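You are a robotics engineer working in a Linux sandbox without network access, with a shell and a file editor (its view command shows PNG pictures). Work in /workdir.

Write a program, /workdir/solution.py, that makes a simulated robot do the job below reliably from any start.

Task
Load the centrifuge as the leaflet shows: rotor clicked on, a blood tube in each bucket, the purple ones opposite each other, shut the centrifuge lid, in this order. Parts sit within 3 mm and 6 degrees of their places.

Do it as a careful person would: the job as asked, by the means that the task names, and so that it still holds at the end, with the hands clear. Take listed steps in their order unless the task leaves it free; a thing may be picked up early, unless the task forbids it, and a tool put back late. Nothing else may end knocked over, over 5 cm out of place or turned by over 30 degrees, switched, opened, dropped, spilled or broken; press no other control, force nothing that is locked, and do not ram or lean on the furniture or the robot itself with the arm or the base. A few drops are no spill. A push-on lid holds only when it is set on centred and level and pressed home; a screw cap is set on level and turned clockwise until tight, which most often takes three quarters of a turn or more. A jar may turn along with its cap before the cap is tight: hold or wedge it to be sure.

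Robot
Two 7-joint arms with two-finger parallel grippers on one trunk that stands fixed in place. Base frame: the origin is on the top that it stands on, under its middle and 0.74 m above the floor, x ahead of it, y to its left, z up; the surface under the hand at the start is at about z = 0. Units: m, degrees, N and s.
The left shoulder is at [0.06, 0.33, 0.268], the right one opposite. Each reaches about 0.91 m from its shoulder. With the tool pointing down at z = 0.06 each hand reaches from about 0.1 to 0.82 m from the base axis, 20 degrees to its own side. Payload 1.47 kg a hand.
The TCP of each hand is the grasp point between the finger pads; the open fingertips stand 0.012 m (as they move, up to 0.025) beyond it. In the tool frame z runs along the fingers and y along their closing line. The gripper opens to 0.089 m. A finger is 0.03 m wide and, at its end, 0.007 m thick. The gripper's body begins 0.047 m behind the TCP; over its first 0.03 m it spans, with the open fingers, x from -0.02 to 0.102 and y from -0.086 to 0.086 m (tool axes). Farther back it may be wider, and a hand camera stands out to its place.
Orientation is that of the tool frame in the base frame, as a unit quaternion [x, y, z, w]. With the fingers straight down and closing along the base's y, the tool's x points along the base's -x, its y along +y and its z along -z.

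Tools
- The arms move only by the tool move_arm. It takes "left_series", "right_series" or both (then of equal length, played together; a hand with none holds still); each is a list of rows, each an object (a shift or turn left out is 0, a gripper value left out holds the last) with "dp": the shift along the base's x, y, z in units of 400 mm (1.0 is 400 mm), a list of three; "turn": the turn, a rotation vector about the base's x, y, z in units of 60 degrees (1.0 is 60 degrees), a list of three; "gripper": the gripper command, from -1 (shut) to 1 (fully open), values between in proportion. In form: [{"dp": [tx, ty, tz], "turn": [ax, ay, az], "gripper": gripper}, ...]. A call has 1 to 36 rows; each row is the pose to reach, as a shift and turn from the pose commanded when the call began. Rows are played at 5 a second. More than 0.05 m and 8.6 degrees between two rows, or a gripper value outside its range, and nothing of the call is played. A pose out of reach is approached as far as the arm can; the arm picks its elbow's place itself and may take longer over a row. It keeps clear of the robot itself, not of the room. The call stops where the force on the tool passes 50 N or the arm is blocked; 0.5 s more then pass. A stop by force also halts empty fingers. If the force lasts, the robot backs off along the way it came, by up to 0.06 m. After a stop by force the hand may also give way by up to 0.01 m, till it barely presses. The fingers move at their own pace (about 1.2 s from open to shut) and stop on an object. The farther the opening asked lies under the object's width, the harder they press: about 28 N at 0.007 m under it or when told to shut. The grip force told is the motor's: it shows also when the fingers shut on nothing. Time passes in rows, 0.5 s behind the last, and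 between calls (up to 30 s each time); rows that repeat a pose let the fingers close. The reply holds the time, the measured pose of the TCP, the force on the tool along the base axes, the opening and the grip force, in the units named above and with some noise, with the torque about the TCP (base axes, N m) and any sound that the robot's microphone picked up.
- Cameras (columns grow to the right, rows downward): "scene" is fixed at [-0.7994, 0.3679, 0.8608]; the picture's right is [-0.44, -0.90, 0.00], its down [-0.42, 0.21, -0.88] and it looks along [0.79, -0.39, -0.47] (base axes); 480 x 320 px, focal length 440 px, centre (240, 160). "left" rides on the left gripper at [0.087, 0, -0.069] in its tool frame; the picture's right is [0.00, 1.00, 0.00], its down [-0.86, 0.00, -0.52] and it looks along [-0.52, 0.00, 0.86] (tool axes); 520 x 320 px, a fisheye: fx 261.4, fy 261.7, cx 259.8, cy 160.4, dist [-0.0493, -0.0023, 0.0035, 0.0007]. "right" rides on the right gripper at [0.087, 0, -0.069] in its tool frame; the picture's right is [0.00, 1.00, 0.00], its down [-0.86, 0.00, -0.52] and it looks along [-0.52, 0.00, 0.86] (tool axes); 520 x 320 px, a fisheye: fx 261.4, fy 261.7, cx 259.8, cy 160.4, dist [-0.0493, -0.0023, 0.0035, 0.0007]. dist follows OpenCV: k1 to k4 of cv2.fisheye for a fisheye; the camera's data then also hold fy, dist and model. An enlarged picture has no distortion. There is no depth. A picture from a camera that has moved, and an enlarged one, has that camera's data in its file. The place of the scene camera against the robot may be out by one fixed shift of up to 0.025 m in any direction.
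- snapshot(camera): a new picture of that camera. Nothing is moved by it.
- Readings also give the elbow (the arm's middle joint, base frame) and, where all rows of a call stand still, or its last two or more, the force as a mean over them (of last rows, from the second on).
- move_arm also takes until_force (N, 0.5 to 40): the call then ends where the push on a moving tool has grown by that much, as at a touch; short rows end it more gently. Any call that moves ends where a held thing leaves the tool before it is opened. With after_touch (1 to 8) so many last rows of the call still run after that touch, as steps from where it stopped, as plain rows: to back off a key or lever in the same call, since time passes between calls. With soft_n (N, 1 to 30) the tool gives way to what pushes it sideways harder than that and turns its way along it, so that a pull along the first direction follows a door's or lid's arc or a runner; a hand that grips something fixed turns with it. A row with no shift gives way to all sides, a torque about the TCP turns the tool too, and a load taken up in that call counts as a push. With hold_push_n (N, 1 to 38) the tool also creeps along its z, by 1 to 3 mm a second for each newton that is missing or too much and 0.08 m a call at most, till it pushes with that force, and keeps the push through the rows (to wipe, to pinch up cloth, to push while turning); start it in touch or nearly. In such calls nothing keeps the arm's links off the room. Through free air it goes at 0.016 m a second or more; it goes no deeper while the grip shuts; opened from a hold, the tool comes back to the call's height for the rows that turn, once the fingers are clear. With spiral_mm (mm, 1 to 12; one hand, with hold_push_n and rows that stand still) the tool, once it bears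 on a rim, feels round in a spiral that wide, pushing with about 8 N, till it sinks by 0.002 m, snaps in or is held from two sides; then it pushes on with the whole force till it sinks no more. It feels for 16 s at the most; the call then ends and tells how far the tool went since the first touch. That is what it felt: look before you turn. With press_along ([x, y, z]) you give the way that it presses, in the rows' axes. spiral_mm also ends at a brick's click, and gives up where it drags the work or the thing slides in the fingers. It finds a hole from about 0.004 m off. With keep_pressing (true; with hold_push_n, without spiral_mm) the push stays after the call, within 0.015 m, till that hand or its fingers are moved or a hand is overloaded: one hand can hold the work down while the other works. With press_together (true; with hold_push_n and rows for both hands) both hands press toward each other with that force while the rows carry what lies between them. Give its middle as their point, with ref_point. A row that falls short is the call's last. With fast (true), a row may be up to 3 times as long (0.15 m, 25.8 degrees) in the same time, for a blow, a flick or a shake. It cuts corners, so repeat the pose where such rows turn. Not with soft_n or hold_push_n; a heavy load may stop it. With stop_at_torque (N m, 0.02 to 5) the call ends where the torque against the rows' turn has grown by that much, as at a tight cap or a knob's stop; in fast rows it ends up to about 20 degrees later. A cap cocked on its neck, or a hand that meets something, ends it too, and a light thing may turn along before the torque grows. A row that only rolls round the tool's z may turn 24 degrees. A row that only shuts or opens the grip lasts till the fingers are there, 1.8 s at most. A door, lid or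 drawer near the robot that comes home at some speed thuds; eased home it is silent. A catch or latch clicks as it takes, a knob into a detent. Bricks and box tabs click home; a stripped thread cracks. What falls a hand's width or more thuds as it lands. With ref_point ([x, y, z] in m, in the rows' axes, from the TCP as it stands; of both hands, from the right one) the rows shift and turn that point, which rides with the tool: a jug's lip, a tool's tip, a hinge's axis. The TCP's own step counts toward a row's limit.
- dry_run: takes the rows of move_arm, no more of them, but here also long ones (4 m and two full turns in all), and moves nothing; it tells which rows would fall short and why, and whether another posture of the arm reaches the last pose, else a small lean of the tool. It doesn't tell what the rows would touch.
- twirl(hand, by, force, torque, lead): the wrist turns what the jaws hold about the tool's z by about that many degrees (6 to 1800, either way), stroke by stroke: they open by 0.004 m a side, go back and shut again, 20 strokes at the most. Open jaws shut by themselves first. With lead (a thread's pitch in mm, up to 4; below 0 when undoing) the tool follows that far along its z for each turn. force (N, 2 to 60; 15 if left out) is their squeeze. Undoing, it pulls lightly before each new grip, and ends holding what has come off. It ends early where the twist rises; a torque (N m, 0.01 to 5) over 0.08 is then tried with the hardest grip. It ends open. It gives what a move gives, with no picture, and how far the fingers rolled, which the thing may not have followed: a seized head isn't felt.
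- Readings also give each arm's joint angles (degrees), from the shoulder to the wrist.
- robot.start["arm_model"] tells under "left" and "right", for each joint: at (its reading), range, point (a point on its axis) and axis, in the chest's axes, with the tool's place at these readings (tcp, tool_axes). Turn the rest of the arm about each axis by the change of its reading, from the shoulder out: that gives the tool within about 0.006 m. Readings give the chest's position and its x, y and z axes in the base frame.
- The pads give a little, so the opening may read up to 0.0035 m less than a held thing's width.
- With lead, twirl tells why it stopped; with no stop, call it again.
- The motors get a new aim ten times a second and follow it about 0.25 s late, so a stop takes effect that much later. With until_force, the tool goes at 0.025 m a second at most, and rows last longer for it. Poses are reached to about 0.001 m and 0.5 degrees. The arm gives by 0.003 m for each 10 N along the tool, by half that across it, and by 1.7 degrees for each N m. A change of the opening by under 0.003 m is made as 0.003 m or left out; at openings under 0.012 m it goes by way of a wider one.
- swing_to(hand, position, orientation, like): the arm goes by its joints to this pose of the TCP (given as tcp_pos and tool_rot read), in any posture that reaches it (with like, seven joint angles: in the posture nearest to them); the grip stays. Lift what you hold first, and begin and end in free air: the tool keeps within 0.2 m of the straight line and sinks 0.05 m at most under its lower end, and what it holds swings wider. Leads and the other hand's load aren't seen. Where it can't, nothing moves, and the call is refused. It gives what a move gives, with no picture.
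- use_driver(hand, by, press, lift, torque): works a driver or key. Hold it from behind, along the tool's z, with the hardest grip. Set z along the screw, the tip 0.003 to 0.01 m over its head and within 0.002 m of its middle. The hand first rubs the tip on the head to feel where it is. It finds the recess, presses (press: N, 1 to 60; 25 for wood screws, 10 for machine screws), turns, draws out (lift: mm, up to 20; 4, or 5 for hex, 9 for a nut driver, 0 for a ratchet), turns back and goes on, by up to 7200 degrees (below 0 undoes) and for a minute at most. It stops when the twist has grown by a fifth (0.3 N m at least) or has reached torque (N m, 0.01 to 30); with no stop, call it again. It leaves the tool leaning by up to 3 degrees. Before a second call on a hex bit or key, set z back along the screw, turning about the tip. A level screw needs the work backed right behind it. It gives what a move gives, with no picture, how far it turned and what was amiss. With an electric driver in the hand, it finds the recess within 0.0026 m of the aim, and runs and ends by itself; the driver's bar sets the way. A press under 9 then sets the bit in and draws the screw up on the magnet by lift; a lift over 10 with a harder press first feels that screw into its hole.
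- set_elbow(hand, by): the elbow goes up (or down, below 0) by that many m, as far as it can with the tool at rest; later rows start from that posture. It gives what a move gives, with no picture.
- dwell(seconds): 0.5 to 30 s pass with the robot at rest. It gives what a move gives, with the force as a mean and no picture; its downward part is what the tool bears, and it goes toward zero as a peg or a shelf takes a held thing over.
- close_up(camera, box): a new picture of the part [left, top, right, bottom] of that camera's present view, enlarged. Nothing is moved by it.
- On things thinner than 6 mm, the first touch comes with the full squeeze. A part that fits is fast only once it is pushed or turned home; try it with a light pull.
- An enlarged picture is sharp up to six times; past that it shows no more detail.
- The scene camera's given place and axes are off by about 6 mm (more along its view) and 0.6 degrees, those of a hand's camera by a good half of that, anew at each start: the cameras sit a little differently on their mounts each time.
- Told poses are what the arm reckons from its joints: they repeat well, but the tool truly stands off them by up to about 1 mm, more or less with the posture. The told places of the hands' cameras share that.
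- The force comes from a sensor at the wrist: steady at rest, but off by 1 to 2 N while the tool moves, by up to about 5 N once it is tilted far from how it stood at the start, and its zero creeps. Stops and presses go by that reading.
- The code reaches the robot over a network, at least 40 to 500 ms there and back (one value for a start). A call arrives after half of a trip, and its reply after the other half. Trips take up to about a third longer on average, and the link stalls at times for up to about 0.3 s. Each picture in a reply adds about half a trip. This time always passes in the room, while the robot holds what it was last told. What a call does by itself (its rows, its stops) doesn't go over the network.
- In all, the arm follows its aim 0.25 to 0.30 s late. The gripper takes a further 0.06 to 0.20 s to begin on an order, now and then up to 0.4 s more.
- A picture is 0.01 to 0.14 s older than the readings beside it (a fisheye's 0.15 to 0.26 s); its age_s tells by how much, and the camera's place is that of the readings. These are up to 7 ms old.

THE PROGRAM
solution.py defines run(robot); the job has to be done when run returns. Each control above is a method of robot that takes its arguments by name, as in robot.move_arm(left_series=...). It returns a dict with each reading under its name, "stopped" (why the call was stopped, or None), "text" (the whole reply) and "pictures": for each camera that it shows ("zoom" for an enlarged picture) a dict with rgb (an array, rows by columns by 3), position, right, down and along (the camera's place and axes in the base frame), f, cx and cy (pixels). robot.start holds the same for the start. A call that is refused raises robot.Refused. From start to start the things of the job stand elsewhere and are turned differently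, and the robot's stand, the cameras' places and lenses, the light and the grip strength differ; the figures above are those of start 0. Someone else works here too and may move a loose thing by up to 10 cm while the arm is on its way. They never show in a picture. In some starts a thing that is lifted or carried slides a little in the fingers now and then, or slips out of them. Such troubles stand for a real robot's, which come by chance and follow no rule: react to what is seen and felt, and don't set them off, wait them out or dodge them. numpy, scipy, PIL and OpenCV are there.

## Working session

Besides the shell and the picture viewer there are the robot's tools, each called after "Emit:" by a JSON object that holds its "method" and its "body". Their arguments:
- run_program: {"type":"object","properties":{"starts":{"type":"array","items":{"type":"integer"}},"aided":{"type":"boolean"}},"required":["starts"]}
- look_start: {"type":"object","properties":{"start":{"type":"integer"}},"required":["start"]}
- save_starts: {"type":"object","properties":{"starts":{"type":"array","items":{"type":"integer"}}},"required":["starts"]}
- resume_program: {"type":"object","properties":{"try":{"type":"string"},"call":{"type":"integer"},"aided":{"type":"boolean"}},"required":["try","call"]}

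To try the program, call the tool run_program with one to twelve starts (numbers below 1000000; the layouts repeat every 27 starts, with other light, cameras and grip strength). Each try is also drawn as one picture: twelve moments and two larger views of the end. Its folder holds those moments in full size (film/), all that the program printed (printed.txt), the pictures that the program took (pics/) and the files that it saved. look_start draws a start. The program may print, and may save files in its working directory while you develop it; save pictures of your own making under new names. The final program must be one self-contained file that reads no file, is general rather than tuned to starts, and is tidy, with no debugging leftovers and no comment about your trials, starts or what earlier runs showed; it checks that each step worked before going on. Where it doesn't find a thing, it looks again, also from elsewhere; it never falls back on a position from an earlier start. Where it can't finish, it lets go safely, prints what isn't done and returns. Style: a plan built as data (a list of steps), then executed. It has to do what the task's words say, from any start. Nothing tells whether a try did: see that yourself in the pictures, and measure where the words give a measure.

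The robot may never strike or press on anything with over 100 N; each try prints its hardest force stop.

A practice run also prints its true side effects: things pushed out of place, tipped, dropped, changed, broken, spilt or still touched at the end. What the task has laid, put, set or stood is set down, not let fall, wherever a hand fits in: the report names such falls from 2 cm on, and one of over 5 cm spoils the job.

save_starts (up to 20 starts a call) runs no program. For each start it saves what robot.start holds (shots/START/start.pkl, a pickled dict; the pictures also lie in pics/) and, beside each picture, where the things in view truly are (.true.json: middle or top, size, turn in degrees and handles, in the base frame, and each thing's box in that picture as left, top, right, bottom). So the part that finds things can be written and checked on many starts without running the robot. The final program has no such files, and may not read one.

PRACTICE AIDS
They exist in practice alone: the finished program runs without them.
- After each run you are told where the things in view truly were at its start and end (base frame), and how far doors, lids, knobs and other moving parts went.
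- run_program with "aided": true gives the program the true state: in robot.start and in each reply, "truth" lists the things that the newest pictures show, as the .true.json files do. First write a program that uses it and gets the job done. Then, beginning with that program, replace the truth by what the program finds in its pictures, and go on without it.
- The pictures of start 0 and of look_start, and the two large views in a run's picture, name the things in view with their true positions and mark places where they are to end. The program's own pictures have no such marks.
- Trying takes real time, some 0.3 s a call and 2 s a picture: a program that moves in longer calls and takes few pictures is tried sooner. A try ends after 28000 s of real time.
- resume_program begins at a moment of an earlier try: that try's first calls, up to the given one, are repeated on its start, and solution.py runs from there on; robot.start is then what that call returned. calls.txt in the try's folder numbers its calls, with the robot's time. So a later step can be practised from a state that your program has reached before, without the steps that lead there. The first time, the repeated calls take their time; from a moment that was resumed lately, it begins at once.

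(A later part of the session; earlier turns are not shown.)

```bash
cd /workdir/dev; cat src/1_base.py src/2_arm.py
```

```text
"""Load the centrifuge: rotor, six buckets, six blood tubes (purple opposite purple), lid.

Lengths are in metres. The hand cameras find everything; a small model of the arms and of
the bench picks the postures and the ways between them. The plan is at the end of the file.
"""
import heapq
from dataclasses import dataclass, replace
from functools import cached_property
from itertools import product

import cv2
import numpy as np
from scipy import ndimage
from scipy.optimize import least_squares
from scipy.spatial.distance import cdist
from scipy.spatial.transform import Rotation, Slerp

X, Y, UP = np.eye(3)

# ---------------------------------------------------------------- sizes of the parts
# The centrifuge's frame lies on the bench under the spindle: x along the hinge, y toward it.
RIM_Z, RIM_RADIUS, BOWL_FLOOR_Z = 0.120, 0.105, 0.036
HOUSING_SIDE, HOUSING_FRONT, HOUSING_BACK = 0.119, -0.143, 0.125
CONE = ((0.080, 0.020), (0.036, 0.030))          # height and radius of its top and foot
HINGE = np.array([0.0, 0.118, 0.128])
LID_OPEN, LID_RADIUS = 100.0, 0.113
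TAB_REACH, TAB_WIDTH, TAB_TOP_Z = 0.243, 0.055, 0.136
RING_PITCH, RING_OUTER, RING_INNER, RING_DEPTH = 0.048, 0.0155, 0.011, 0.036
ROTOR_RADIUS = RING_PITCH + RING_OUTER
MOUTH_RADIUS = 0.009                             # of a bucket
RACKED_Z = 0.070                                 # of a bucket's top when it stands in its rack
BUCKET_RACK_Z, TUBE_RACK_Z = 0.040, 0.046
PAD_BACK = 0.008                                 # from the fingertips to where the pads bear
LOW_THINGS_Z = 0.036                             # the hands keep above an empty rack
WALL_BEHIND, WALL_BESIDE = 0.43, 0.81            # the arms stay on this side of the walls


@dataclass(frozen=True)
class Kind:
    """A sort of part. Depths count down from the middle of its top."""
    name: str
    tint: str            # the picture channel in which it stands out
    outline: tuple       # (depth, radius) pairs of each convex piece that has this tint
    length: float
    width: float         # of its head, where it is gripped
    girth: float         # its width below the head
    grip_depth: float    # how far down the fingertips may reach
    rest_z: float        # height of its top where it waits
    seat_z: float        # height of its top in the centrifuge
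    plunge: float        # how far it sinks from where its foot meets its seat

    @property
    def tinted_length(self):
        return self.outline[-1][-1][0]


def tube_kind(colour):
    cap = (((0.0, 0.0072), (0.001, 0.008), (0.019, 0.008)),)
    return Kind(f"{colour} tube", colour, cap, 0.083, 0.016, 0.013, 0.017, 0.089, 0.149, 0.052)


ROTOR = Kind("rotor", "blue", (((0.0, 0.0125), (0.0015, 0.014), (0.025, 0.014)),),
             0.056, 0.028, 0.028, 0.022, 0.056, 0.136, 0.020)
BUCKET = Kind("bucket", "dark", (((0.0, 0.0135), (0.017, 0.0135)),
                                 ((0.017, 0.0105), (0.060, 0.0105), (0.064, 0.008))),
              0.064, 0.027, 0.021, 0.016, 0.064, 0.118, 0.046)
TUBES = RED, PURPLE = tube_kind("red"), tube_kind("purple")
STOCK = {ROTOR: 1, BUCKET: 6, RED: 4, PURPLE: 2}


@dataclass(eq=False)
class Part:
    """A part's pose: the middle of its top, and axes whose z runs from its foot to its top."""
    kind: Kind
    top: np.ndarray
    axes: np.ndarray
    score: float = 0.0       # how clearly it was seen
    doubt: float = 0.0       # how far off its place may be

    def at(self, depth):
        return self.top - depth * self.axes[:, 2]

    def carried(self, shift, turn):
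        return replace(self, top=shift + turn @ self.top, axes=turn @ self.axes)

    def same_as(self, other):
        return self.kind is other.kind and apart(self.top, other.top) < 0.024

    @property
    def upright(self):
        return self.axes[2, 2] > 0.9

    @property
    def fallen(self):
        return not self.upright or abs(self.top[2] - self.kind.rest_z) > 0.01

    @property
    def spine(self):
        return np.linspace(self.top, self.at(self.kind.length), 7)


def lying(kind, depth, point, toward, score=1.0):
    """A part that lies with its foot toward this heading and its axis at this depth in the point."""
    axes = about(UP, toward) @ about(Y, 500 * (kind.width - kind.girth) - 90)
    return Part(kind, point + depth * axes[:, 2], axes, score)


class Trouble(Exception):
    """A move or a step did not work out."""


# ---------------------------------------------------------------- geometry
def unit(v):
    return v / (np.linalg.norm(v, axis=-1, keepdims=True) + 1e-12)


def about(axis, degrees):
    return Rotation.from_rotvec(np.radians(degrees) * np.asarray(axis)).as_matrix()


def heading(v):
    return float(np.degrees(np.arctan2(v[1], v[0])))


def compass(degrees):
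    a = np.radians(degrees)
    return np.stack([np.cos(a), np.sin(a), np.zeros_like(a)], -1)


def wrap(angle, period=360.0):
    return (angle + period / 2) % period - period / 2


def level(point, z):
    return point * np.array([1, 1, 0]) + np.multiply.outer(z, UP)


def apart(a, b):
    return float(np.hypot(a[0] - b[0], a[1] - b[1]))


def tool_down(yaw, lean=0.0):
    """Fingers down, camera on the side given by yaw; a positive lean lifts the camera."""
    return about(UP, yaw) @ np.diag([1.0, -1.0, -1.0]) @ about(Y, lean)


def fingertip(gap):
    """How far the fingertips stand beyond the TCP at this opening."""
    return float(np.interp(gap, [0.0, 0.03, 0.055, 0.089], [0.025, 0.0235, 0.0205, 0.012]))


def prism(centre, half, corner=0.0, axes=np.eye(3), hole=-1.0):
    """An obstacle: a box with round upright corners, perhaps with a round hole through it."""
    return np.r_[centre, half, corner, hole, np.asarray(axes).ravel()]


def rod(a, b, radius):
    a, b = np.asarray(a, float), np.asarray(b, float)
    axes = Rotation.align_vectors([unit(b - a)], [UP])[0].as_matrix()
    return prism((a + b) / 2, (radius, radius, np.linalg.norm(b - a) / 2), radius, axes)


def distance_to(prisms, points):
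    """Signed distance from each point to the nearest of the prisms."""
    prisms = np.asarray(prisms, np.float32)
    axes = prisms[:, 8:].reshape(-1, 3, 3)
    flat = points.reshape(-1, 3).astype(np.float32)
    x, y, z = (flat @ axes[:, :, i].T - (prisms[:, :3] * axes[:, :, i]).sum(1) for i in range(3))
    corner = prisms[:, 6]
    dx, dy = np.abs(x) - prisms[:, 3] + corner, np.abs(y) - prisms[:, 4] + corner

    def join(a, b):
        outside = np.sqrt(np.maximum(a, 0) ** 2 + np.maximum(b, 0) ** 2)
        return outside + np.minimum(np.maximum(a, b), 0)

    side = np.maximum(join(dx, dy) - corner, prisms[:, 7] - np.sqrt(x * x + y * y))
    return join(side, np.abs(z) - prisms[:, 5]).min(1).reshape(points.shape[:-1])


# ---------------------------------------------------------------- model of the robot
CAMERA_PLACE = np.array([0.087, 0.0, -0.0695])
CAMERA_AXES = np.array([[0.0, -0.8559, -0.5171], [1.0, 0.0, 0.0], [0.0, -0.5171, 0.8559]])
JOINT_WEIGHTS = np.array([1, 1.3, 0.7, 1, 0.5, 0.6, 0.35])
MAST = [rod((0, 0, 0), (0, 0, 0.09), 0.045), prism((-0.01, 0, 0.095), (0.085, 0.03, 0.012)),
        rod((-0.066, 0, 0.085), (-0.066, 0, 0.13), 0.036),
        rod((-0.005, 0, 0.1), (-0.19, 0, 0.75), 0.022), prism((-0.17, 0, 0.85), (0.07, 0.07, 0.11))]


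def joint_distances(some, others):
    return cdist(some * JOINT_WEIGHTS, others * JOINT_WEIGHTS)


def link_balls(side):
    """Balls (link, x, y, z, radius) that cover the stretched arm, measured from its shoulder."""
    limbs = [(0, (0, 0, -0.22), (0, 0, -0.22), 0.072, 1), (0, (0, 0, -0.165), (0, 0, -0.11), 0.05, 3),
             (1, (0, 0, -0.08), (0, 0, 0), 0.052, 4),
             (2, (0, -0.088, -0.005), (0, -0.088, 0.125), 0.05, 4),
             (2, (0, -0.04, 0.125), (0, 0, 0.15), 0.05, 2),
             (3, (0, 0, 0.2), (0.0525, 0, 0.293), 0.048, 3),
             (3, (0.0525, -0.035, 0.293), (0.0525, 0.04, 0.293), 0.046, 2),
             (4, (0.0525, 0.082, 0.293), (-0.025, 0.082, 0.395), 0.048, 4),
             (4, (-0.025, 0.03, 0.4), (-0.025, 0, 0.47), 0.047, 3),
             (5, (-0.025, 0.031, 0.515), (-0.025, 0.062, 0.555), 0.038, 2),
             (5, (-0.025, 0.062, 0.595), (-0.025, 0.062, 0.6355), 0.04, 2),
             (6, (-0.025, 0, 0.6355), (-0.101, 0, 0.6355), 0.046, 3),
             (6, (-0.101, 0, 0.675), (-0.101, 0, 0.715), 0.042, 2)]
    balls = np.array([(link, *p, r) for link, a, b, r, n in limbs for p in np.linspace(a, b, n)])
    return balls * [1, 1, 1 if side == "left" else -1, 1, 1]


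def hand_balls(gap, load):
    """Balls (x, y, z, radius, precision) that cover the hand and its load, in the tool's frame.

    What is placed precisely may pass closer: on a straight move its clearance counts that much more.
    """
    tip = fingertip(gap)
    joint, knuckle = np.array([gap / 2 + 0.008, tip - 0.043]), np.array([0.047, -0.031]) + gap * np.array([0.36, -0.37])
    balls = [(0.058, 0, -0.105, 0.018, 2), (-0.037, 0, -0.1, 0.027, 2)]
    for s in (-1, 1):
        balls += [(0.093, s * 0.007, -0.08, 0.019, 2.5)]
        balls += [(x, s * (gap / 2 + 0.003), tip - 0.005, 0.005, 4) for x in (-0.011, 0, 0.011)]
        balls += [(x, s * (gap / 2 + 0.005), tip - 0.02, 0.008, 4) for x in (-0.008, 0.008)]
        balls += [(0, s * y, z, r, 3) for (y, z), r in zip(np.linspace(joint, knuckle, 3), (0.013, 0.011, 0.01))]
        balls += [(0, s * 0.012, -0.066, 0.024, 2), (0, s * 0.034, -0.064, 0.024, 2),
                  (0, s * 0.022, -0.103, 0.033, 2), (0, s * 0.01, -0.138, 0.04, 1.5),
                  (0, s * 0.046, -0.16, 0.014, 1.5)]
    if load is not None:
        radius = load.kind.width / 2
        depths = np.linspace(radius, load.kind.length - radius, 3)
        balls += [(*load.at(d), radius + 0.002, 4) for d in depths]
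        if load.kind is ROTOR:
            rings = ring_centres(load) - 0.006 * load.axes[:, 2]
            balls += [(*c, RING_OUTER + 0.002, 4) for c in rings]
    return np.array(balls)


def ring_centres(rotor):
    return rotor.at(RING_DEPTH) + RING_PITCH * compass(60.0 * np.arange(6)) @ rotor.axes.T


class Linkage:
    """Forward and inverse kinematics of one arm, for many postures at once (radians)."""

    def __init__(self, start, side):
        model = start["arm_model"][side]
        chest, chest_axes = np.array(start["chest position"]), np.array(start["chest axes"])
        points = np.array(model["point"] + [model["tcp"]]) @ chest_axes + chest
        axes = np.vstack([unit(np.array(model["axis"])), model["tool_axes"]]) @ chest_axes
        for i, angle in enumerate(model["at"]):
            back = about(axes[i], -angle)
            points[i + 1:] = (points[i + 1:] - points[i]) @ back.T + points[i]
            axes[i + 1:] = axes[i + 1:] @ back.T
        self.points, self.axes = points, axes[:7]
        self.tool_axes = Rotation.from_matrix(axes[7:].T).as_matrix()
        self.shoulder = points[0]
        self.limits = np.radians(np.array(model["range"]) + np.outer([6, 4, 6, 3, 6, 6, 8], [1, -1]))
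        self.balls = link_balls(side)

    def frames(self, q):
        """Turn and shift of the foot and of each link against the stretched arm."""
        turns, shifts = [np.tile(np.eye(3), (len(q), 1, 1))], [np.zeros((len(q), 3))]
        for i in range(7):
            pivot = turns[-1] @ self.points[i] + shifts[-1]
            turns.append(turns[-1] @ Rotation.from_rotvec(q[:, i, None] * self.axes[i]).as_matrix())
            shifts.append(pivot - turns[-1] @ self.points[i])
        return np.stack(turns, 1), np.stack(shifts, 1)

    def tool(self, q):
        turns, shifts = self.frames(q)
        return turns[:, 7] @ self.points[7] + shifts[:, 7], turns[:, 7] @ self.tool_axes

    def upright(self, bearing, radius, z):
        """Elbow-up postures with the fingers straight down, or the nearest to them."""
        upper, fore = np.hypot(0.0525, 0.293), np.hypot(0.0775, 0.3425)
        out, high = radius - 0.076, z + 0.247 - self.shoulder[2]
        bend = np.arccos(np.clip((out ** 2 + high ** 2 - upper ** 2 - fore ** 2)
                                 / (2 * upper * fore), -0.92, 0.97))
        pitch = np.arctan2(out, high) - np.arctan2(fore * np.sin(bend), upper + fore * np.cos(bend))
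        q = np.zeros((len(bend), 7))
        q[:, 0] = bearing * self.axes[0, 2]
        q[:, 1] = pitch - np.arctan2(0.0525, 0.293)
        q[:, 3] = bend + np.arctan2(0.0525, 0.293) + np.arctan2(0.0775, 0.3425)
        q[:, 5] = np.pi - q[:, 1] - q[:, 3]
        return q

    def solve(self, places, turns, swivel=0.0, seed=None):
        """Postures for these tool poses with the third joint at swivel, and which ones hold."""
        if seed is None:
            wrist = places - 0.247 * turns[:, :, 2] - self.shoulder
            q = self.upright(np.arctan2(wrist[:, 1], wrist[:, 0]), np.hypot(wrist[:, 0], wrist[:, 1]),
                             wrist[:, 2] + self.shoulder[2] - 0.247)
            rest = self.tool(q)[1].transpose(0, 2, 1) @ turns
            roll = np.arctan2(rest[:, 1, 0] - rest[:, 0, 1], rest[:, 0, 0] + rest[:, 1, 1])
            q[:, 6], q[:, 2] = roll * self.axes[6, 2], swivel
            backhand = np.abs(q[:, 2]) > np.pi / 2
            q[backhand, :2] = q[backhand, :2] * [1, -1] + [np.pi, 0]
        else:
            q = np.array(np.broadcast_to(seed, (len(places), 7)))
        free, busy = [0, 1, 3, 4, 5, 6], np.arange(len(q))
        for _ in range(30):
            turn, shift = self.frames(q[busy])
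            tcp = turn[:, 7] @ self.points[7] + shift[:, 7]
            twist = turns[busy] @ (turn[:, 7] @ self.tool_axes).transpose(0, 2, 1)
            miss = np.c_[places[busy] - tcp, 0.3 * Rotation.from_matrix(twist).as_rotvec()]
            axes = np.einsum("nijk,ik->nij", turn[:, :7], self.axes)
            pivots = np.einsum("nijk,ik->nij", turn[:, :7], self.points[:7]) + shift[:, :7]
            slope = np.concatenate([np.cross(axes, tcp[:, None] - pivots), 0.3 * axes], 2)[:, free]
            normal = slope @ slope.transpose(0, 2, 1) + 1e-4 * np.eye(6)
            step = np.linalg.solve(normal, slope @ miss[..., None])[..., 0]
            q[np.ix_(busy, free)] += step / np.maximum(1, np.abs(step).max(1, keepdims=True) / 0.4)
            busy = busy[np.abs(miss).max(1) > 3e-4]
            if not len(busy):
                break
        if seed is None:
            q[:, [0, 6]] = wrap(q[:, [0, 6]], 2 * np.pi)
        holds = self.within_limits(q) & (q[:, 3] > np.radians(38))
        holds[busy] = False
        return q, holds

    def within_limits(self, q):
        return ((q > self.limits[:, 0]) & (q < self.limits[:, 1])).all(1)

    def body(self, q, gap, load=None):
        """Centres (posture, ball, xyz), radii, precisions and link numbers of the covering balls."""
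        hand = hand_balls(gap, load)
        links = np.r_[self.balls[:, 0], np.full(len(hand), 7)].astype(int)
        stretched = np.vstack([self.balls[:, 1:4] + self.shoulder,
                               hand[:, :3] @ self.tool_axes.T + self.points[7]])
        turns, shifts = self.frames(q)
        centres = np.einsum("nbij,bj->nbi", turns[:, links], stretched) + shifts[:, links]
        precisions = np.r_[np.ones(len(self.balls)), hand[:, 4]]
        return centres, np.r_[self.balls[:, 4], hand[:, 3]], precisions, links


@dataclass
class Space:
    """The free room for one arm, given obstacles, the other arm's balls and the hand's state."""
    linkage: Linkage
    prisms: np.ndarray
    other: np.ndarray
    gap: float
    load: Part = None
    precise: bool = False

    def room(self, centres, radii, precisions):
        """How far each ball is from the obstacles and from the other arm."""
        room = (distance_to(self.prisms, centres) - radii) * (precisions if self.precise else 1)
        to_other = (cdist(centres.reshape(-1, 3), self.other[:, :3]) - self.other[:, 3]).min(1)
        return np.minimum(room, to_other.reshape(room.shape) - radii - 0.004)

    def hand_room(self, places, turns):
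        """The room that the hand alone has at each of these tool poses."""
        balls = hand_balls(self.gap, self.load)
        return self.room(places[:, None] + balls[:, :3] @ turns.transpose(0, 2, 1), *balls[:, 3:].T).min(1)

    def clearances(self, q):
        """For each posture: the room that the links have, and the room that the hand has."""
        centres, radii, precisions, links = self.linkage.body(np.atleast_2d(q), self.gap, self.load)
        room = self.room(centres, radii, precisions)
        arm = room[:, (links >= 2) & (links < 7)].min(1)
        for far, near in ((links >= 5, links <= 2), (links == 7, (links >= 3) & (links <= 5))):
            a, b = centres[:, far], centres[:, near]
            squares = (a * a).sum(2)[:, :, None] + (b * b).sum(2)[:, None] - 2 * a @ b.transpose(0, 2, 1)
            gaps = np.sqrt(np.maximum(squares, 0)) - radii[far, None] - radii[near]
            arm = np.minimum(arm, gaps.min((1, 2)) - 0.008)
        return np.c_[arm, room[:, links == 7].min(1)]

    def clearance(self, q):
        return self.clearances(q).min(1)

    def passable(self, a, b, margin, barred):
        """Whether the joints can go straight from a to b. The margin may be less toward tight ends."""
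        count = int(np.abs((b - a) * [0.7, 0.7, 0.3, 0.5, 0.2, 0.3, 0.12]).sum() / 0.015) + 3
        q = np.linspace(a, b, count)
        to_barred = joint_distances(q, barred)
        if (to_barred < np.minimum(0.1, to_barred[0])).any():
            return False
        growth, ends = np.outer(np.arange(count), [0.0003, 0.002]), self.clearances(q[[0, -1]]) - 0.004
        need = np.minimum(np.minimum(ends[0] + growth, ends[1] + growth[::-1]), margin)
        return all((self.clearances(q[some]) >= need[some]).all() for some in (slice(1, None, 6), slice(None)))

    def stations(self, start, goal):
        """Postures to go by: back from both ends, and with the fingers down at several heights."""
        linkage, ends = self.linkage, np.array([start, goal])
        places, turns = linkage.tool(ends)
        found = []
        for rise, way_out in product((0.05, 0.12, 0.22), (UP, -turns[:, :, 2])):
            q, holds = linkage.solve(places + rise * way_out, turns, seed=ends)
            found += [np.r_[p[:6], roll] for p in q[holds] for roll in ends[:, 6]]
        bearings = np.linspace(start[0], goal[0], 3) * linkage.axes[0, 2]
        radii = [0.17, 0.26, 0.38, *np.hypot(*(places - linkage.shoulder)[:, :2].T)]
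        grid = np.array(list(product(bearings, radii, (0.24, 0.33, 0.43, 0.54), ends[:, 6])))
        q = linkage.upright(*grid.T[:3])
        q[:, 6] = grid[:, 3]
        q = np.vstack([np.reshape(found, (-1, 7)), q])
        return q[linkage.within_limits(q)]

    def by_stations(self, start, goal, margin, barred):
        """The postures of the shortest free way over the stations, or None."""
        stations = self.stations(start, goal)
        nodes = np.vstack([start, goal, stations[self.clearance(stations) > margin + 0.004]])
        cost = joint_distances(nodes, nodes) + 0.3
        queue = sorted((cost[0, j] + (j != 1) * cost[j, 1], cost[0, j], 0, j) for j in range(1, len(nodes)))
        ways, checks = {0: []}, 0
        while queue and checks < 400 and 1 not in ways:
            _, so_far, i, j = heapq.heappop(queue)
            checks += j not in ways
            if j not in ways and self.passable(nodes[i], nodes[j], margin, barred):
                ways[j] = ways[i] + [nodes[j]]
                for k in set(range(len(nodes))) - set(ways):
                    total = so_far + cost[j, k]
                    heapq.heappush(queue, (total + 1.5 * (k != 1) * cost[k, 1], total, j, k))
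        return ways.get(1)

    def by_wandering(self, start, goal, margin, barred):
        """The postures of a crooked way, found by growing a tree of short steps from each end, or None."""
        linkage, chance = self.linkage, np.random.default_rng(0)
        trees, parents = [start[None], goal[None]], [[0], [0]]
        at_ends = self.clearances(np.array([start, goal])) - 0.003

        def branch(side, node):
            return (branch(side, parents[side][node]) if node else []) + [trees[side][node]]

        for side in np.arange(400) % 2:
            nodes, others = trees[side], trees[1 - side]
            targets = np.vstack([chance.choice(nodes, 30), chance.choice(others, 10)])
            targets += chance.normal(0, 0.4, targets.shape) / JOINT_WEIGHTS
            roots = joint_distances(targets, nodes).argmin(1)
            steps = 0.15 * unit((targets - nodes[roots]) * JOINT_WEIGHTS) / JOINT_WEIGHTS
            tips = nodes[roots] + steps
            free = linkage.within_limits(tips) & (linkage.tool(tips)[1][:, 2, 2] < -0.4)
            free &= (joint_distances(tips, barred) > 0.1).all(1)
            for q in (tips, tips - steps / 3, tips - steps / 1.5):
                need = np.minimum(at_ends[side] + joint_distances(q, nodes[:1]) * [0.015, 0.06], margin + 0.004)
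                free &= (self.clearances(q) > need).all(1)
            trees[side] = np.vstack([nodes, tips[free]])
            parents[side] += list(roots[free])
            if free.any():
                gaps = joint_distances(tips[free], others)
                new, old = np.unravel_index(gaps.argmin(), gaps.shape)
                if self.passable(tips[free][new], others[old], margin, barred):
                    way = branch(side, len(nodes) + new) + branch(1 - side, old)[::-1]
                    return self.straightened(way[::-1] if side else way, margin, barred)
        return None

    def straightened(self, way, margin, barred):
        """The postures of a way after its first, without those that can be passed by."""
        if len(way) == 1:
            return []
        reach = next((k for k in range(len(way) - 1, 1, -1) if self.passable(way[0], way[k], margin, barred)), 1)
        return [way[reach]] + self.straightened(way[reach:], margin, barred)

    def route(self, start, goal, barred):
        """A free way to goal that keeps off the barred postures, as roomy as can be found, or None."""
        tries = ((self.by_stations, 0.035), (self.by_stations, 0.025),
                 (self.by_wandering, 0.025), (self.by_wandering, 0.012))
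        return next(filter(None, (find(start, goal, margin, barred) for find, margin in tries)), None)
```

```bash
cd /workdir/dev; cat src/3_see.py
```

```text
# ---------------------------------------------------------------- pictures
STILL = np.zeros(3)
ON_THE_LEVEL = ((X, STILL, 0.01), (Y, STILL, 0.01))
PITCHES = (0, -5, 5, -10, 10, -16, 16, -24, 24, -34, 34, -45, 45)


class View:
    """A picture of a hand's camera, with that camera's corrections for mount and colour."""

    def __init__(self, picture, fix=np.zeros(6), white=np.ones(3)):
        self.picture, self.white, self.channels = picture, white, {}
        told_axes = np.column_stack([picture[k] for k in ("right", "down", "along")])
        self.place = picture["position"] + told_axes @ fix[:3]
        self.axes = told_axes @ Rotation.from_rotvec(fix[3:]).as_matrix()
        self.tool_turn = Rotation.from_matrix(told_axes @ CAMERA_AXES.T).as_matrix()
        self.tool_place = picture["position"] - self.tool_turn @ CAMERA_PLACE
        self.focal = np.array([picture["f"], picture.get("fy", picture["f"])])
        self.centre = np.array([picture["cx"], picture["cy"]])
        self.bend = picture["dist"] if picture.get("model") == "fisheye" else None
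        self.size = np.array(picture["rgb"].shape[1::-1])

    def stretch(self, angle):
        return 1 + sum(k * angle ** (2 * i + 2) for i, k in enumerate(self.bend))

    def project(self, points):
        local = (points - self.place) @ self.axes
        if self.bend is None:
            return self.centre + self.focal * local[..., :2] / np.maximum(local[..., 2:], 1e-4)
        off = np.linalg.norm(local[..., :2], axis=-1, keepdims=True) + 1e-12
        angle = np.minimum(np.arctan2(off, local[..., 2:]), 1.6)
        return self.centre + self.focal * local[..., :2] / off * angle * self.stretch(angle)

    def on_level(self, pixels, z):
        """Where the pixels' rays meet the height z; far away for rays that do not sink."""
        flat = (pixels - self.centre) / self.focal
        if self.bend is not None:
            angle = bent = np.linalg.norm(flat, axis=-1, keepdims=True) + 1e-12
            for _ in range(6):
                angle = bent / self.stretch(angle)
            flat = flat / bent * np.tan(np.minimum(angle, 1.5))
        rays = np.concatenate([flat, np.ones_like(flat[..., :1])], -1) @ self.axes.T
        return self.place + rays * (z - self.place[2]) / np.minimum(rays[..., 2:], -1e-3)

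    def shows(self, pixels):
        inside = ((pixels > 2) & (pixels < self.size - 2)).all(-1)
        if self.bend is not None:
            inside &= np.linalg.norm((pixels - self.centre) / self.focal, axis=-1) < 0.95
        return inside

    def pixel_size(self, point):
        """The length that one pixel covers at this point."""
        local = (point - self.place) @ self.axes
        return (local[2] if self.bend is None else np.linalg.norm(local)) / self.focal[0]

    @cached_property
    def colours(self):
        return cv2.GaussianBlur(self.picture["rgb"].astype(np.float32), (0, 0), 0.7) / self.white

    def channel(self, tint):
        """An image that is high where the picture has this tint."""
        if tint not in self.channels:
            r, g, b = np.moveaxis(self.colours, -1, 0)
            make = {"light": lambda: np.log(r + g + b + 30), "dark": lambda: -np.log(r + g + b + 30),
                    "red": lambda: np.clip((r - g - np.maximum(0.6 * (g - b), b - g)) / (0.4 * r + 8), 0, 1),
                    "purple": lambda: np.clip((np.minimum(r, b) - g) / (0.2 * np.minimum(r, b) + 5), 0, 1),
                    "blue": lambda: np.clip((b - np.maximum(1.25 * r, g)) / (0.35 * b + 8), 0, 1)}
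            self.channels[tint] = make[tint]().astype(np.float32)
        return self.channels[tint]

    def sample(self, tint, pixels):
        where = [pixels[..., 1] - 0.5, pixels[..., 0] - 0.5]
        return ndimage.map_coordinates(self.channel(tint), where, order=1, mode="nearest")

    def value(self, tint, points):
        return self.sample(tint, self.project(points))

    def find_edges(self, tint, points, normals, reach, either_way=False):
        """Where the tint falls off most along each normal: pixels, and which ones are real edges."""
        pixels = self.project(points)
        steps = np.arange(-reach - 1, reach + 1.01, 0.5)
        values = self.sample(tint, pixels[:, None] + steps[:, None] * normals[:, None])
        if tint in ("dark", "light"):
            sign = 1 if tint == "light" else -1
            linear = np.exp(sign * values)
            values = sign * linear / linear.mean(1, keepdims=True)
        fall = values[:, :-4] - values[:, 4:]
        fall = np.abs(fall) if either_way else fall
        best, rows = fall.argmax(1), np.arange(len(pixels))
        inner = np.clip(best, 1, fall.shape[1] - 2)
        before, peak, after = (fall[rows, inner + k] for k in (-1, 0, 1))
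        between = np.clip(0.5 * (before - after) / np.minimum(before - 2 * peak + after, -1e-6), -1, 1)
        found = pixels + (steps[inner + 2] + 0.5 * between)[:, None] * normals
        return found, (best == inner) & (peak > 0.05) & self.shows(pixels)


def circle_marks(view, centre, radius, axes=np.eye(3), count=48):
    """Points on a circle, and its outward normals in the picture."""
    out = compass(np.arange(count) * 360.0 / count) @ axes.T
    points = centre + radius * out
    pixels = view.project(points)
    along = np.roll(pixels, -1, 0) - np.roll(pixels, 1, 0)
    normals = unit(along[:, ::-1] * [1, -1])
    outward = ((view.project(points + 1e-4 * out) - pixels) * normals).sum(1)
    return points, normals * np.sign(outward)[:, None]


def outline_marks(view, part):
    """Points on the outline of a part as this view sees it, and the outward normals there."""
    ring = compass(np.arange(0, 360, 7.5)) @ part.axes.T
    pieces = []
    for piece in part.kind.outline:
        points = np.vstack([part.at(depth) + radius * ring for depth, radius in piece])
        pixels = view.project(points)
        order = cv2.convexHull(pixels.astype(np.float32), returnPoints=False)[:, 0]
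        points, pixels = points[order], pixels[order]
        sides = np.roll(pixels, -1, 0) - pixels
        normals = unit(sides[:, ::-1] * [1, -1])
        normals *= np.sign(((pixels - pixels.mean(0)) * normals).sum(1))[:, None]
        pieces.append((points, pixels, normals, np.linalg.norm(sides, axis=1)))
    spacing = max(1.5, 0.001 / view.pixel_size(part.top))
    marks, outward = [], []
    for piece in pieces:
        points, _, normals, lengths = piece
        ends = np.cumsum(lengths)
        run = np.arange(0, ends[-1], spacing)
        side = np.searchsorted(ends, run, "right")
        share = ((ends[side] - run) / lengths[side])[:, None]
        spots = share * points[side] + (1 - share) * np.roll(points, -1, 0)[side]
        free = np.ones(len(spots), bool)
        for _, corners, walls, _ in (other for other in pieces if other is not piece):
            beyond = view.project(spots) @ walls.T - (corners * walls).sum(1)
            free &= beyond.max(1) > spacing
        marks.append(spots[free])
        outward.append(normals[side][free])
    return np.vstack(marks), np.vstack(outward)


def ring_marks(view, rotor):
    """The far half of each ring's outer edge, and the near half of the edge of its hole."""
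    marks, outward = [], []
    for centre in ring_centres(rotor):
        for radius, sink, far in ((RING_OUTER, 0.0, True), (RING_INNER, 0.002, False)):
            middle = centre - sink * rotor.axes[:, 2]
            points, normals = circle_marks(view, middle, radius, rotor.axes, 24)
            facing = unit(points - middle) @ unit(middle - view.place)
            keep = facing > -0.08 if far else facing < 0.08
            marks.append(points[keep])
            outward.append(normals[keep])
    return np.vstack(marks), np.vstack(outward)


def mouth_marks(view, bucket):
    return circle_marks(view, bucket.top, MOUTH_RADIUS, bucket.axes)


def collar_marks(view, bucket):
    """The far half of the edge of a bucket's top."""
    points, normals = circle_marks(view, bucket.top, BUCKET.width / 2, bucket.axes)
    keep = unit(points - bucket.top) @ unit(bucket.top - view.place) > -0.05
    return points[keep], normals[keep]


def glass_marks(view, tube):
    """The two long edges of a tube's glass."""
    axis = np.linspace(tube.at(0.022), tube.at(0.075), 24)
    out = np.vstack([side * unit(np.cross(axis - view.place, tube.axes[:, 2])) for side in (-1, 1)])
    points = np.tile(axis, (2, 1)) + tube.kind.girth / 2 * out
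    return points, unit(view.project(points + 1e-3 * out) - view.project(points))


def edges_of(kind):
    """What marks the edges of a part, each with the tint that falls off there."""
    more = {ROTOR: [(ring_marks, "light")], BUCKET: [(mouth_marks, "dark")]}
    return [(outline_marks, kind.tint)] + more.get(kind, [])


def behind_fingers(view, gap, points):
    """Which points the fingers hide or border on in this view."""
    hidden = np.zeros(len(points), bool)
    for side in (-1, 1):
        corners = np.array([(x, side * (gap / 2 + y), z) for x in (-0.016, 0.016)
                            for y in (-0.0012, 0.012) for z in (-0.035, fingertip(gap) + 0.001)])
        hull = cv2.convexHull(view.project(view.tool_place + corners @ view.tool_turn.T).astype(np.float32))
        hidden |= [cv2.pointPolygonTest(hull, tuple(map(float, p)), False) > 0 for p in view.project(points)]
    return hidden


def fit_part(view, part, freedoms, gap, edges, reaches=(0.004, 0.002, 0.0012, 0.0008)):
    """Move a part until its edges lie on the picture's. Gives the part and the share that fits.

    Each freedom is (shift, turn, spread): a way the part may move, about its top, and how far.
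    """
    shifts = np.array([f[0] * f[2] for f in freedoms])
    turns = np.array([f[1] * f[2] for f in freedoms])
    scale = view.pixel_size(part.top)

    def moved(amounts):
        turn = Rotation.from_rotvec(np.radians(amounts @ turns)).as_matrix()
        return replace(part, top=part.top + amounts @ shifts, axes=turn @ part.axes)

    amounts, share = np.zeros(len(freedoms)), 0.0
    for reach in reaches:
        now, batches, wanted = moved(amounts), [], 0
        for marks, tint in edges:
            points, normals = marks(view, now)
            pixels, real = view.find_edges(tint, points, normals, max(2.0, reach / scale), tint == "light")
            seen = ~behind_fingers(view, gap, points)
            wanted += seen.sum()
            batches.append([a[real & seen] for a in ((points - now.top) @ now.axes, normals, pixels)])
        local, normals, pixels = (np.vstack(b) for b in zip(*batches))
        if len(local) < 12:
            return part, 0.0
        noise = max(0.0002, 0.3 * scale, reach / 6)

        def misses(trial):
            there = moved(trial)
            off = ((view.project(there.top + local @ there.axes.T) - pixels) * normals).sum(1)
            return np.r_[off * scale / noise, 2 * trial]

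        result = least_squares(misses, amounts, loss="cauchy", max_nfev=15)
        amounts = result.x
        share = (np.abs(result.fun[:len(local)]) * noise < max(0.0005, scale)).sum() / wanted
    return moved(amounts), float(share)


def best_fit(fits):
    return max(fits, key=lambda fit: fit[1], default=(None, 0.0))


def fit_bucket(view, bucket, reach, gap):
    """The fit of an upright bucket within reach of this one, found by its black mouth."""
    steps = np.arange(-reach, reach + 1e-6, 0.0015)
    tops, ring = bucket.top + np.array(list(product(steps, steps, [0.0]))), compass(np.arange(0, 360, 20.0))
    core, funnel, face, beyond = (view.value("light", tops[:, None] + r * ring) for r in (0.003, 0.007, 0.0113, 0.016))
    contrast = np.minimum(face - core, 0.6) + np.minimum(face - funnel, 0.4) + np.clip(beyond - face, -0.2, 0.2)
    scores = contrast.mean(1) - 2 * face.std(1)
    if scores.max() < 0.4:
        return bucket, 0.0
    darkest = np.where(scores >= 0.4, scores - 0.6 * face.mean(1), -np.inf).argmax()
    edges = [(collar_marks, "dark"), (mouth_marks, "dark")]
    return fit_part(view, replace(bucket, top=tops[darkest]), ON_THE_LEVEL, gap, edges, (0.002, 0.0012, 0.0008))


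def settle_height(view, bucket, gap):
    """The bucket on the bench or in its rack, whichever fits the picture better."""
    tries = [replace(bucket, top=view.on_level(view.project(bucket.top), z)) for z in (BUCKET.rest_z, RACKED_Z)]
    return max(tries, key=lambda b: fit_part(view, b, ON_THE_LEVEL, gap, edges_of(BUCKET), (0.0012, 0.0008))[1])


def fit_upright(view, part, reach, gap):
    """The fit of an upright part of this kind and height within reach of this one."""
    kind = part.kind
    if kind is BUCKET:
        return fit_bucket(view, part, reach, gap)
    guesses = [p.top for p in spot_standing(view, kind, part.top[2]) if apart(p.top, part.top) < reach]
    away = unit(level(part.top - view.place, 0.0))
    starts = [part.top] + [top + back * away for top in guesses[:2] for back in (0, -0.005, -0.01, 0.005)]
    seen, share = best_fit(fit_part(view, replace(part, top=top), ON_THE_LEVEL, gap, edges_of(kind)[:1]) for top in starts)
    if kind is ROTOR and share > 0.3:
        seen, share = fit_part(view, turn_rotor(view, seen), [*ON_THE_LEVEL, (STILL, UP, 10)], gap, edges_of(kind))
    return seen, share * (apart(seen.top, part.top) < reach)


def fit_lying(view, part, gap):
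    """The fit of a lying part near this one. A bucket is tried with its foot at either end."""
    kind, middle = part.kind, part.kind.tinted_length / 2
    headings = heading(-part.axes[:, 2]) + np.array([0] if kind in TUBES else [0, 180])
    starts = [lying(kind, middle + shift * kind.width, part.at(middle), toward)
              for toward in headings for shift in (0, -0.27, 0.27)]
    edges = [(outline_marks, kind.tint)] + [(glass_marks, "light")] * (kind in TUBES)
    return best_fit(fit_part(view, start, [*ON_THE_LEVEL, (STILL, UP, 15)], gap, edges) for start in starts)


def fit_fallen(view, guess, reach, gap, supports):
    """The fit of a part that shows within reach of the guess, however it lies or stands.

    supports(place) gives the heights on which something may rest at a place.
    """
    kind, middle, fits = guess.kind, guess.kind.tinted_length / 2, []
    sight = unit(guess.at(middle) - view.place)

    def likely(parts, support):
        return [p for p in parts if support in supports(p.at(kind.length / 2))
                and np.linalg.norm(np.cross(p.at(middle) - view.place, sight)) < reach][:3]

    for support in (0.0, BUCKET_RACK_Z, TUBE_RACK_Z):
        fits += [fit_lying(view, part, gap) for part in likely(spot_lying(view, kind, support), support)]
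        if kind is BUCKET or not support:
            standing = likely(spot_standing(view, kind, kind.rest_z + support), support)
            fits += [fit_part(view, part, ON_THE_LEVEL, gap, edges_of(kind), (0.0012, 0.0008))
                     for part, share in (fit_upright(view, p, 0.015, gap) for p in standing) if share > 0.5]
    return best_fit(fits)


def fit_held(view, held, gap, wary):
    """The fit of a part in the fingers. It may have slid; that it has tipped takes more proof unless wary."""
    kind, across = held.kind, view.tool_turn[:, 1]
    pads = held.at(kind.grip_depth - PAD_BACK)

    def fit(slide, pitch=None):
        turn = about(across, pitch or 0.0)
        start = held.carried(pads - turn @ (pads + slide * held.axes[:, 2]), turn)
        freedoms = [(across, STILL, 0.0004), (start.axes[:, 2], STILL, 0.005)]
        if pitch is not None:
            freedoms += [(STILL, across, 4), (STILL, np.cross(across, start.axes[:, 2]), 3)]
        return fit_part(view, start, freedoms, gap, edges_of(kind))

    straight = best_fit(fit(slide) for slide in (0.0, 0.005, -0.005, 0.01))
    if kind in TUBES or (straight[1] > 0.75 and not wary):
        return straight
    tipped = best_fit(fit(slide, pitch) for slide in (0.0, 0.006) for pitch in PITCHES)
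    return tipped if tipped[1] > straight[1] + (0.0 if wary else 0.14) else straight


def turn_rotor(view, rotor):
    """The rotor turned about its axis to where its rings show best."""
    def sharpness(trial):
        points, normals = ring_marks(view, trial)
        pixels, step = view.project(points), normals * max(1.5, 0.001 / view.pixel_size(rotor.top))
        jump = np.abs(view.sample("light", pixels + step) - view.sample("light", pixels - step))
        return np.minimum(jump, 0.3)[view.shows(pixels)].sum()

    return max((replace(rotor, axes=rotor.axes @ about(UP, a)) for a in np.arange(-30, 30, 1.5)),
               key=sharpness)


def contrast(view, tint, inner, outer):
    """How far the tint at the inner points stands above that at the outer ones, place by place."""
    pixels = view.project(np.stack(inner + outer, 1))
    values = view.sample(tint, pixels)
    inside, outside = np.sort(values[:, :len(inner)], 1), np.sort(values[:, len(inner):], 1)
    above = 0.5 * (inside[:, 0] + inside.mean(1) - outside[:, -2] - outside.mean(1))
    return np.where((inside[:, 1] - outside[:, -2] > 0.4 * above) & view.shows(pixels).all(1), above, 0)


def blur_margin(view, points):
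    return np.maximum(0.004, 2.5 * np.linalg.norm(points - view.place, axis=1) / view.focal[0])[:, None]


def standing_scores(view, kind, tops):
    """How much a part of this kind standing with its top at each place stands out."""
    radius, depth = kind.width / 2, kind.tinted_length
    away = unit((tops - view.place) * [1, 1, 0])
    across, clear = np.cross(UP, away), radius + blur_margin(view, tops)
    inner = [tops - share * depth * UP for share in (0.0, 0.25, 0.5, 0.8)]
    inner += [tops + 0.6 * radius * d for d in (away, across, -across)]
    outer = [tops + clear * (np.cos(a) * away + np.sin(a) * across) for a in np.radians([-90, -45, 0, 45, 90])]
    low = tops - 0.7 * depth * UP
    outer += [low + (clear + 0.002) * across, low - (clear + 0.002) * across]
    if kind in (BUCKET, ROTOR):
        outer.append(tops - depth * UP - (clear + 0.004) * away)
    return contrast(view, kind.tint, inner, outer)


def lying_scores(view, kind, middles, toward):
    """How much a part lying this way stands out, with the middle of its tinted length at each place."""
    radius, half = kind.width / 2, kind.tinted_length / 2
    along, rays, clear = compass(toward), unit(middles - view.place), blur_margin(view, middles)
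    across = unit(np.cross(rays, along))
    end = half + clear + radius * np.tan(np.arcsin(np.abs(rays @ along)))[:, None]
    inner, outer = ([middles + s * half * along + side * aside * across for s in (-0.7, 0, 0.7) for side in (-1, 1)]
                    for aside in (0.5 * radius, radius + clear))
    scores = contrast(view, kind.tint, inner, outer + [middles - end * along, middles + end * along])
    if kind is BUCKET:
        return scores
    glass = middles + np.linspace(0.014, 0.068, 12)[:, None, None] * along
    inside = np.array([view.value("light", glass + aside * across) for aside in (-0.004, 0, 0.004)])
    left, right = (view.value("light", glass + side * (0.0065 + clear) * across) for side in (-1, 1))
    unlike = np.maximum(inside - np.maximum(left, right), np.minimum(left, right) - inside)
    return np.tanh(2 * scores) * (0.3 + np.tanh(5 * np.maximum(unlike, 0)).mean((0, 1)))


def tinted_places(view, kind, z, spacing):
    """Places at this height that the picture shows in the tint of this kind."""
    image = view.channel(kind.tint)
    floor = np.median(image) + 0.25 if kind is BUCKET else 0.2
    pixels = np.argwhere(image > floor)[:, ::-1] + 0.5
    places = view.on_level(pixels[view.shows(pixels)], z)
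    places = places[np.linalg.norm(places - view.place, axis=1) < 0.8]
    return places[np.unique(np.round(places[:, :2] / spacing), axis=0, return_index=True)[1]]


def peaks(places, scores, spacing):
    """The numbers of the places that score well and better than those around them, best first."""
    found, scores = [], scores.copy()
    while len(found) < 20 and len(scores) and scores.max() > 0.3:
        found.append(scores.argmax())
        scores[np.linalg.norm(places - places[found[-1]], axis=1) < spacing] = 0
    return found


def spot_standing(view, kind, top_z):
    """The parts of this kind that seem to stand with their tops at this height, best first."""
    tops = tinted_places(view, kind, top_z, 0.0015)
    scores, doubts = standing_scores(view, kind, tops), 0.006 + 0.02 * np.linalg.norm(tops - view.place, axis=1)
    return [Part(kind, tops[i], np.eye(3), scores[i], doubts[i]) for i in peaks(tops, scores, 1.1 * kind.width)]


def spot_lying(view, kind, support):
    """The parts of this kind that seem to lie on a support of this height, best first."""
    middles = tinted_places(view, kind, support + (kind.width + kind.girth) / 4, kind.width / 7)
    headings = np.arange(0.0, 180.0, 10) if kind is BUCKET else np.arange(0.0, 360.0, 5)
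    scores = np.array([lying_scores(view, kind, middles, toward) for toward in headings])
    return [lying(kind, kind.tinted_length / 2, middles[i], headings[scores[:, i].argmax()], scores[:, i].max())
            for i in peaks(middles, scores.max(0), 0.5 * kind.width)]


def like_a_hole(view, bucket, bench_light):
    """From 0 to 1: how much a seeming bucket is ringed by white, as a hole in a rack is."""
    middle = view.on_level(view.project(bucket.at(0.02)), BUCKET_RACK_Z)
    ring = view.value("light", middle + 0.021 * compass(np.arange(0, 360, 30.0)))
    return float(np.clip((np.percentile(ring, 25) - bench_light) / 0.25, 0, 1))


def is_dark(view, bucket):
    """Whether the top of a seeming bucket is darker than most of the picture."""
    face = view.value("light", bucket.top + 0.0113 * compass(np.arange(0, 360, 20.0)))
    return np.median(face) < np.median(view.channel("light")) - 0.15


def spot_bowl(view):
    """The likeliest place of the bowl in a picture (white around a dark hollow), and its score."""
    cell, pad = 0.004, 32
    xs, ys = (view.place[i] + np.arange(-0.8, 0.8, cell) for i in (0, 1))
    grid = np.stack([*np.meshgrid(xs, ys, indexing="ij"), np.full((len(xs), len(ys)), RIM_Z)], -1)
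    pixels = view.project(grid)
    light = np.where(view.shows(pixels), view.sample("light", pixels), np.nan)

    def shifted(offset):
        i, j = np.round(offset[:2] / cell).astype(int) + pad
        return light[i:i + len(xs) - 2 * pad, j:j + len(ys) - 2 * pad]

    rim = np.mean([np.nan_to_num(np.clip(shifted(0.114 * d) - shifted(0.097 * d), -0.4, 0.4))
                   for d in compass(np.arange(0, 360, 10.0))], 0)
    middles = grid[pad:-pad, pad:-pad]
    white = np.mean([np.nan_to_num(shifted(0.115 * d)) for d in compass(np.arange(0, 360, 45.0))], 0)
    cone = np.clip(white - view.value("light", middles - 0.055 * UP), 0, 1)
    scores = rim / 0.4 * (0.5 + 0.5 * cone)
    best = np.unravel_index(scores.argmax(), scores.shape)
    return level(middles[best], 0.0), float(scores[best])


def housing_marks():
    """Points on the straight edges of the housing's top and their outward directions."""
    run = np.linspace(-0.08, 0.08, 17)
    marks = [((s * HOUSING_SIDE, t - 0.01, RIM_Z), (s, 0, 0)) for s in (-1, 1) for t in run]
    marks += [((t, HOUSING_FRONT, RIM_Z), (0, -1, 0)) for t in run]
    return np.array([m[0] for m in marks]), np.array([m[1] for m in marks], float)


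def spot_heading(views, spindle):
    """The turn of the centrifuge: white at its front and corners, dark at the hinge, a blue tab."""
    points, outward = housing_marks()
    hinge = np.array([(x, HINGE[1], HINGE[2]) for x in (-0.03, 0, 0.03)])
    tab = HINGE + about(X, -LID_OPEN) @ [0, -TAB_REACH, 0]

    def score(degrees):
        turn, total = about(UP, degrees), 0.0
        for view in views:
            inside, outside = (spindle + (points + d * outward) @ turn.T for d in (-0.007, 0.007))
            drop = np.clip(view.value("light", inside) - view.value("light", outside), -0.3, 0.3)
            total += (drop * view.shows(view.project(inside))).mean()
            at_hinge, at_front = (view.value("light", spindle + (hinge * [1, s, 1]) @ turn.T) for s in (1, -1))
            total += 0.3 * np.clip(at_front - at_hinge, -0.6, 0.6).mean()
            total += 0.2 * min(0.5, view.value("blue", (spindle + turn @ tab)[None])[0])
        return total

    return max(np.arange(-180.0, 180.0, 2.0), key=score)


def housing_white(views, spindle):
    """The colour that a camera gives the white top of the housing, at unit brightness."""
    rim = spindle + RIM_Z * UP + 0.113 * compass(np.arange(0, 360, 5.0))
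    colours = []
    for view in views:
        pixels = view.project(rim)
        u, v = pixels[view.shows(pixels)].astype(int).T
        colours.append(view.colours[v, u])
    colours = np.vstack(colours)
    white = np.median(colours[colours.sum(1) >= np.median(colours.sum(1))], 0)
    return white / white.mean()


def spot_lid(view, bench):
    """The lid's angle by where its blue tab shows, or None."""
    side = bench.turn[:, 0]

    def score(angle):
        def blue(reaches, asides):
            points = np.array([bench.tab(angle, r) + a * side for r in reaches for a in asides])
            return (view.value("blue", points) * view.shows(view.project(points))).mean()
        return blue((0.234, 0.243, 0.252), (-0.02, 0, 0.02)) - 0.5 * blue((0.22, 0.266), (-0.015, 0.015))

    best = max(np.arange(-3.0, LID_OPEN + 5, 0.5), key=score)
    return float(best) if score(best) > 0.15 else None


def fit_centrifuge(pictures, spindle, degrees):
    """Fit a camera's mount and the centrifuge's place to pictures of the empty bowl.

    Gives the mount's correction, the spindle, the centrifuge's turn and the share that fits.
    """
    sides, outward = housing_marks()
    spreads = np.r_[np.full(3, 0.004), np.full(3, np.radians(0.5)), 0.05, 0.05, 20.0]
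    origin = np.r_[np.zeros(6), spindle[:2], degrees]
    painted = [View(p) for p in pictures]
    amounts, share = np.zeros(9), 0.0

    def state(trial):
        values = origin + trial * spreads
        return [View(p, values[:6]) for p in pictures], np.r_[values[6:8], 0.0], about(UP, values[8])

    for reach in (0.014, 0.008, 0.004, 0.002, 0.0012, 0.0012):
        views, centre, turn = state(amounts)
        batches, wanted = [], 0
        for view, source in zip(views, painted):
            view.channels = source.channels
            groups = [circle_marks(view, centre + RIM_Z * UP, RIM_RADIUS, count=96)]
            for (z, radius), sign in zip(CONE, (1, -1)):
                points, normals = circle_marks(view, centre + z * UP, radius, count=64)
                keep = sign * unit((points - centre) * [1, 1, 0]) @ unit((centre - view.place) * [1, 1, 0]) > 0.45
                groups.append((points[keep], normals[keep]))
            points = centre + sides @ turn.T
            normals = unit(view.project(points + 1e-3 * outward @ turn.T) - view.project(points))
            keep = ((points - view.place) * (outward @ turn.T)).sum(1) > 0.01
            groups.append((points[keep], -normals[keep]))
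            points, normals = (np.vstack(g) for g in zip(*groups))
            scale = view.pixel_size(centre + RIM_Z * UP)
            pixels, real = view.find_edges("dark", points, normals, max(2.0, reach / scale))
            wanted += view.shows(view.project(points)).sum()
            batches.append((((points - centre) @ turn)[real], normals[real], pixels[real], scale))
        noise = max(0.00025, reach / 6)

        def misses(trial):
            views, centre, turn = state(trial)
            offs = [((view.project(centre + local @ turn.T) - pixels) * normals).sum(1) * scale / noise
                    for view, (local, normals, pixels, scale) in zip(views, batches)]
            return np.concatenate(offs + [2 * trial])

        result = least_squares(misses, amounts, loss="cauchy", max_nfev=15)
        amounts = result.x
        share = (np.abs(result.fun[:-9]) * noise < 0.0007).sum() / max(wanted, 1)
    values = origin + amounts * spreads
    return values[:6], np.r_[values[6:8], 0.0], float(values[8]), float(share)
```

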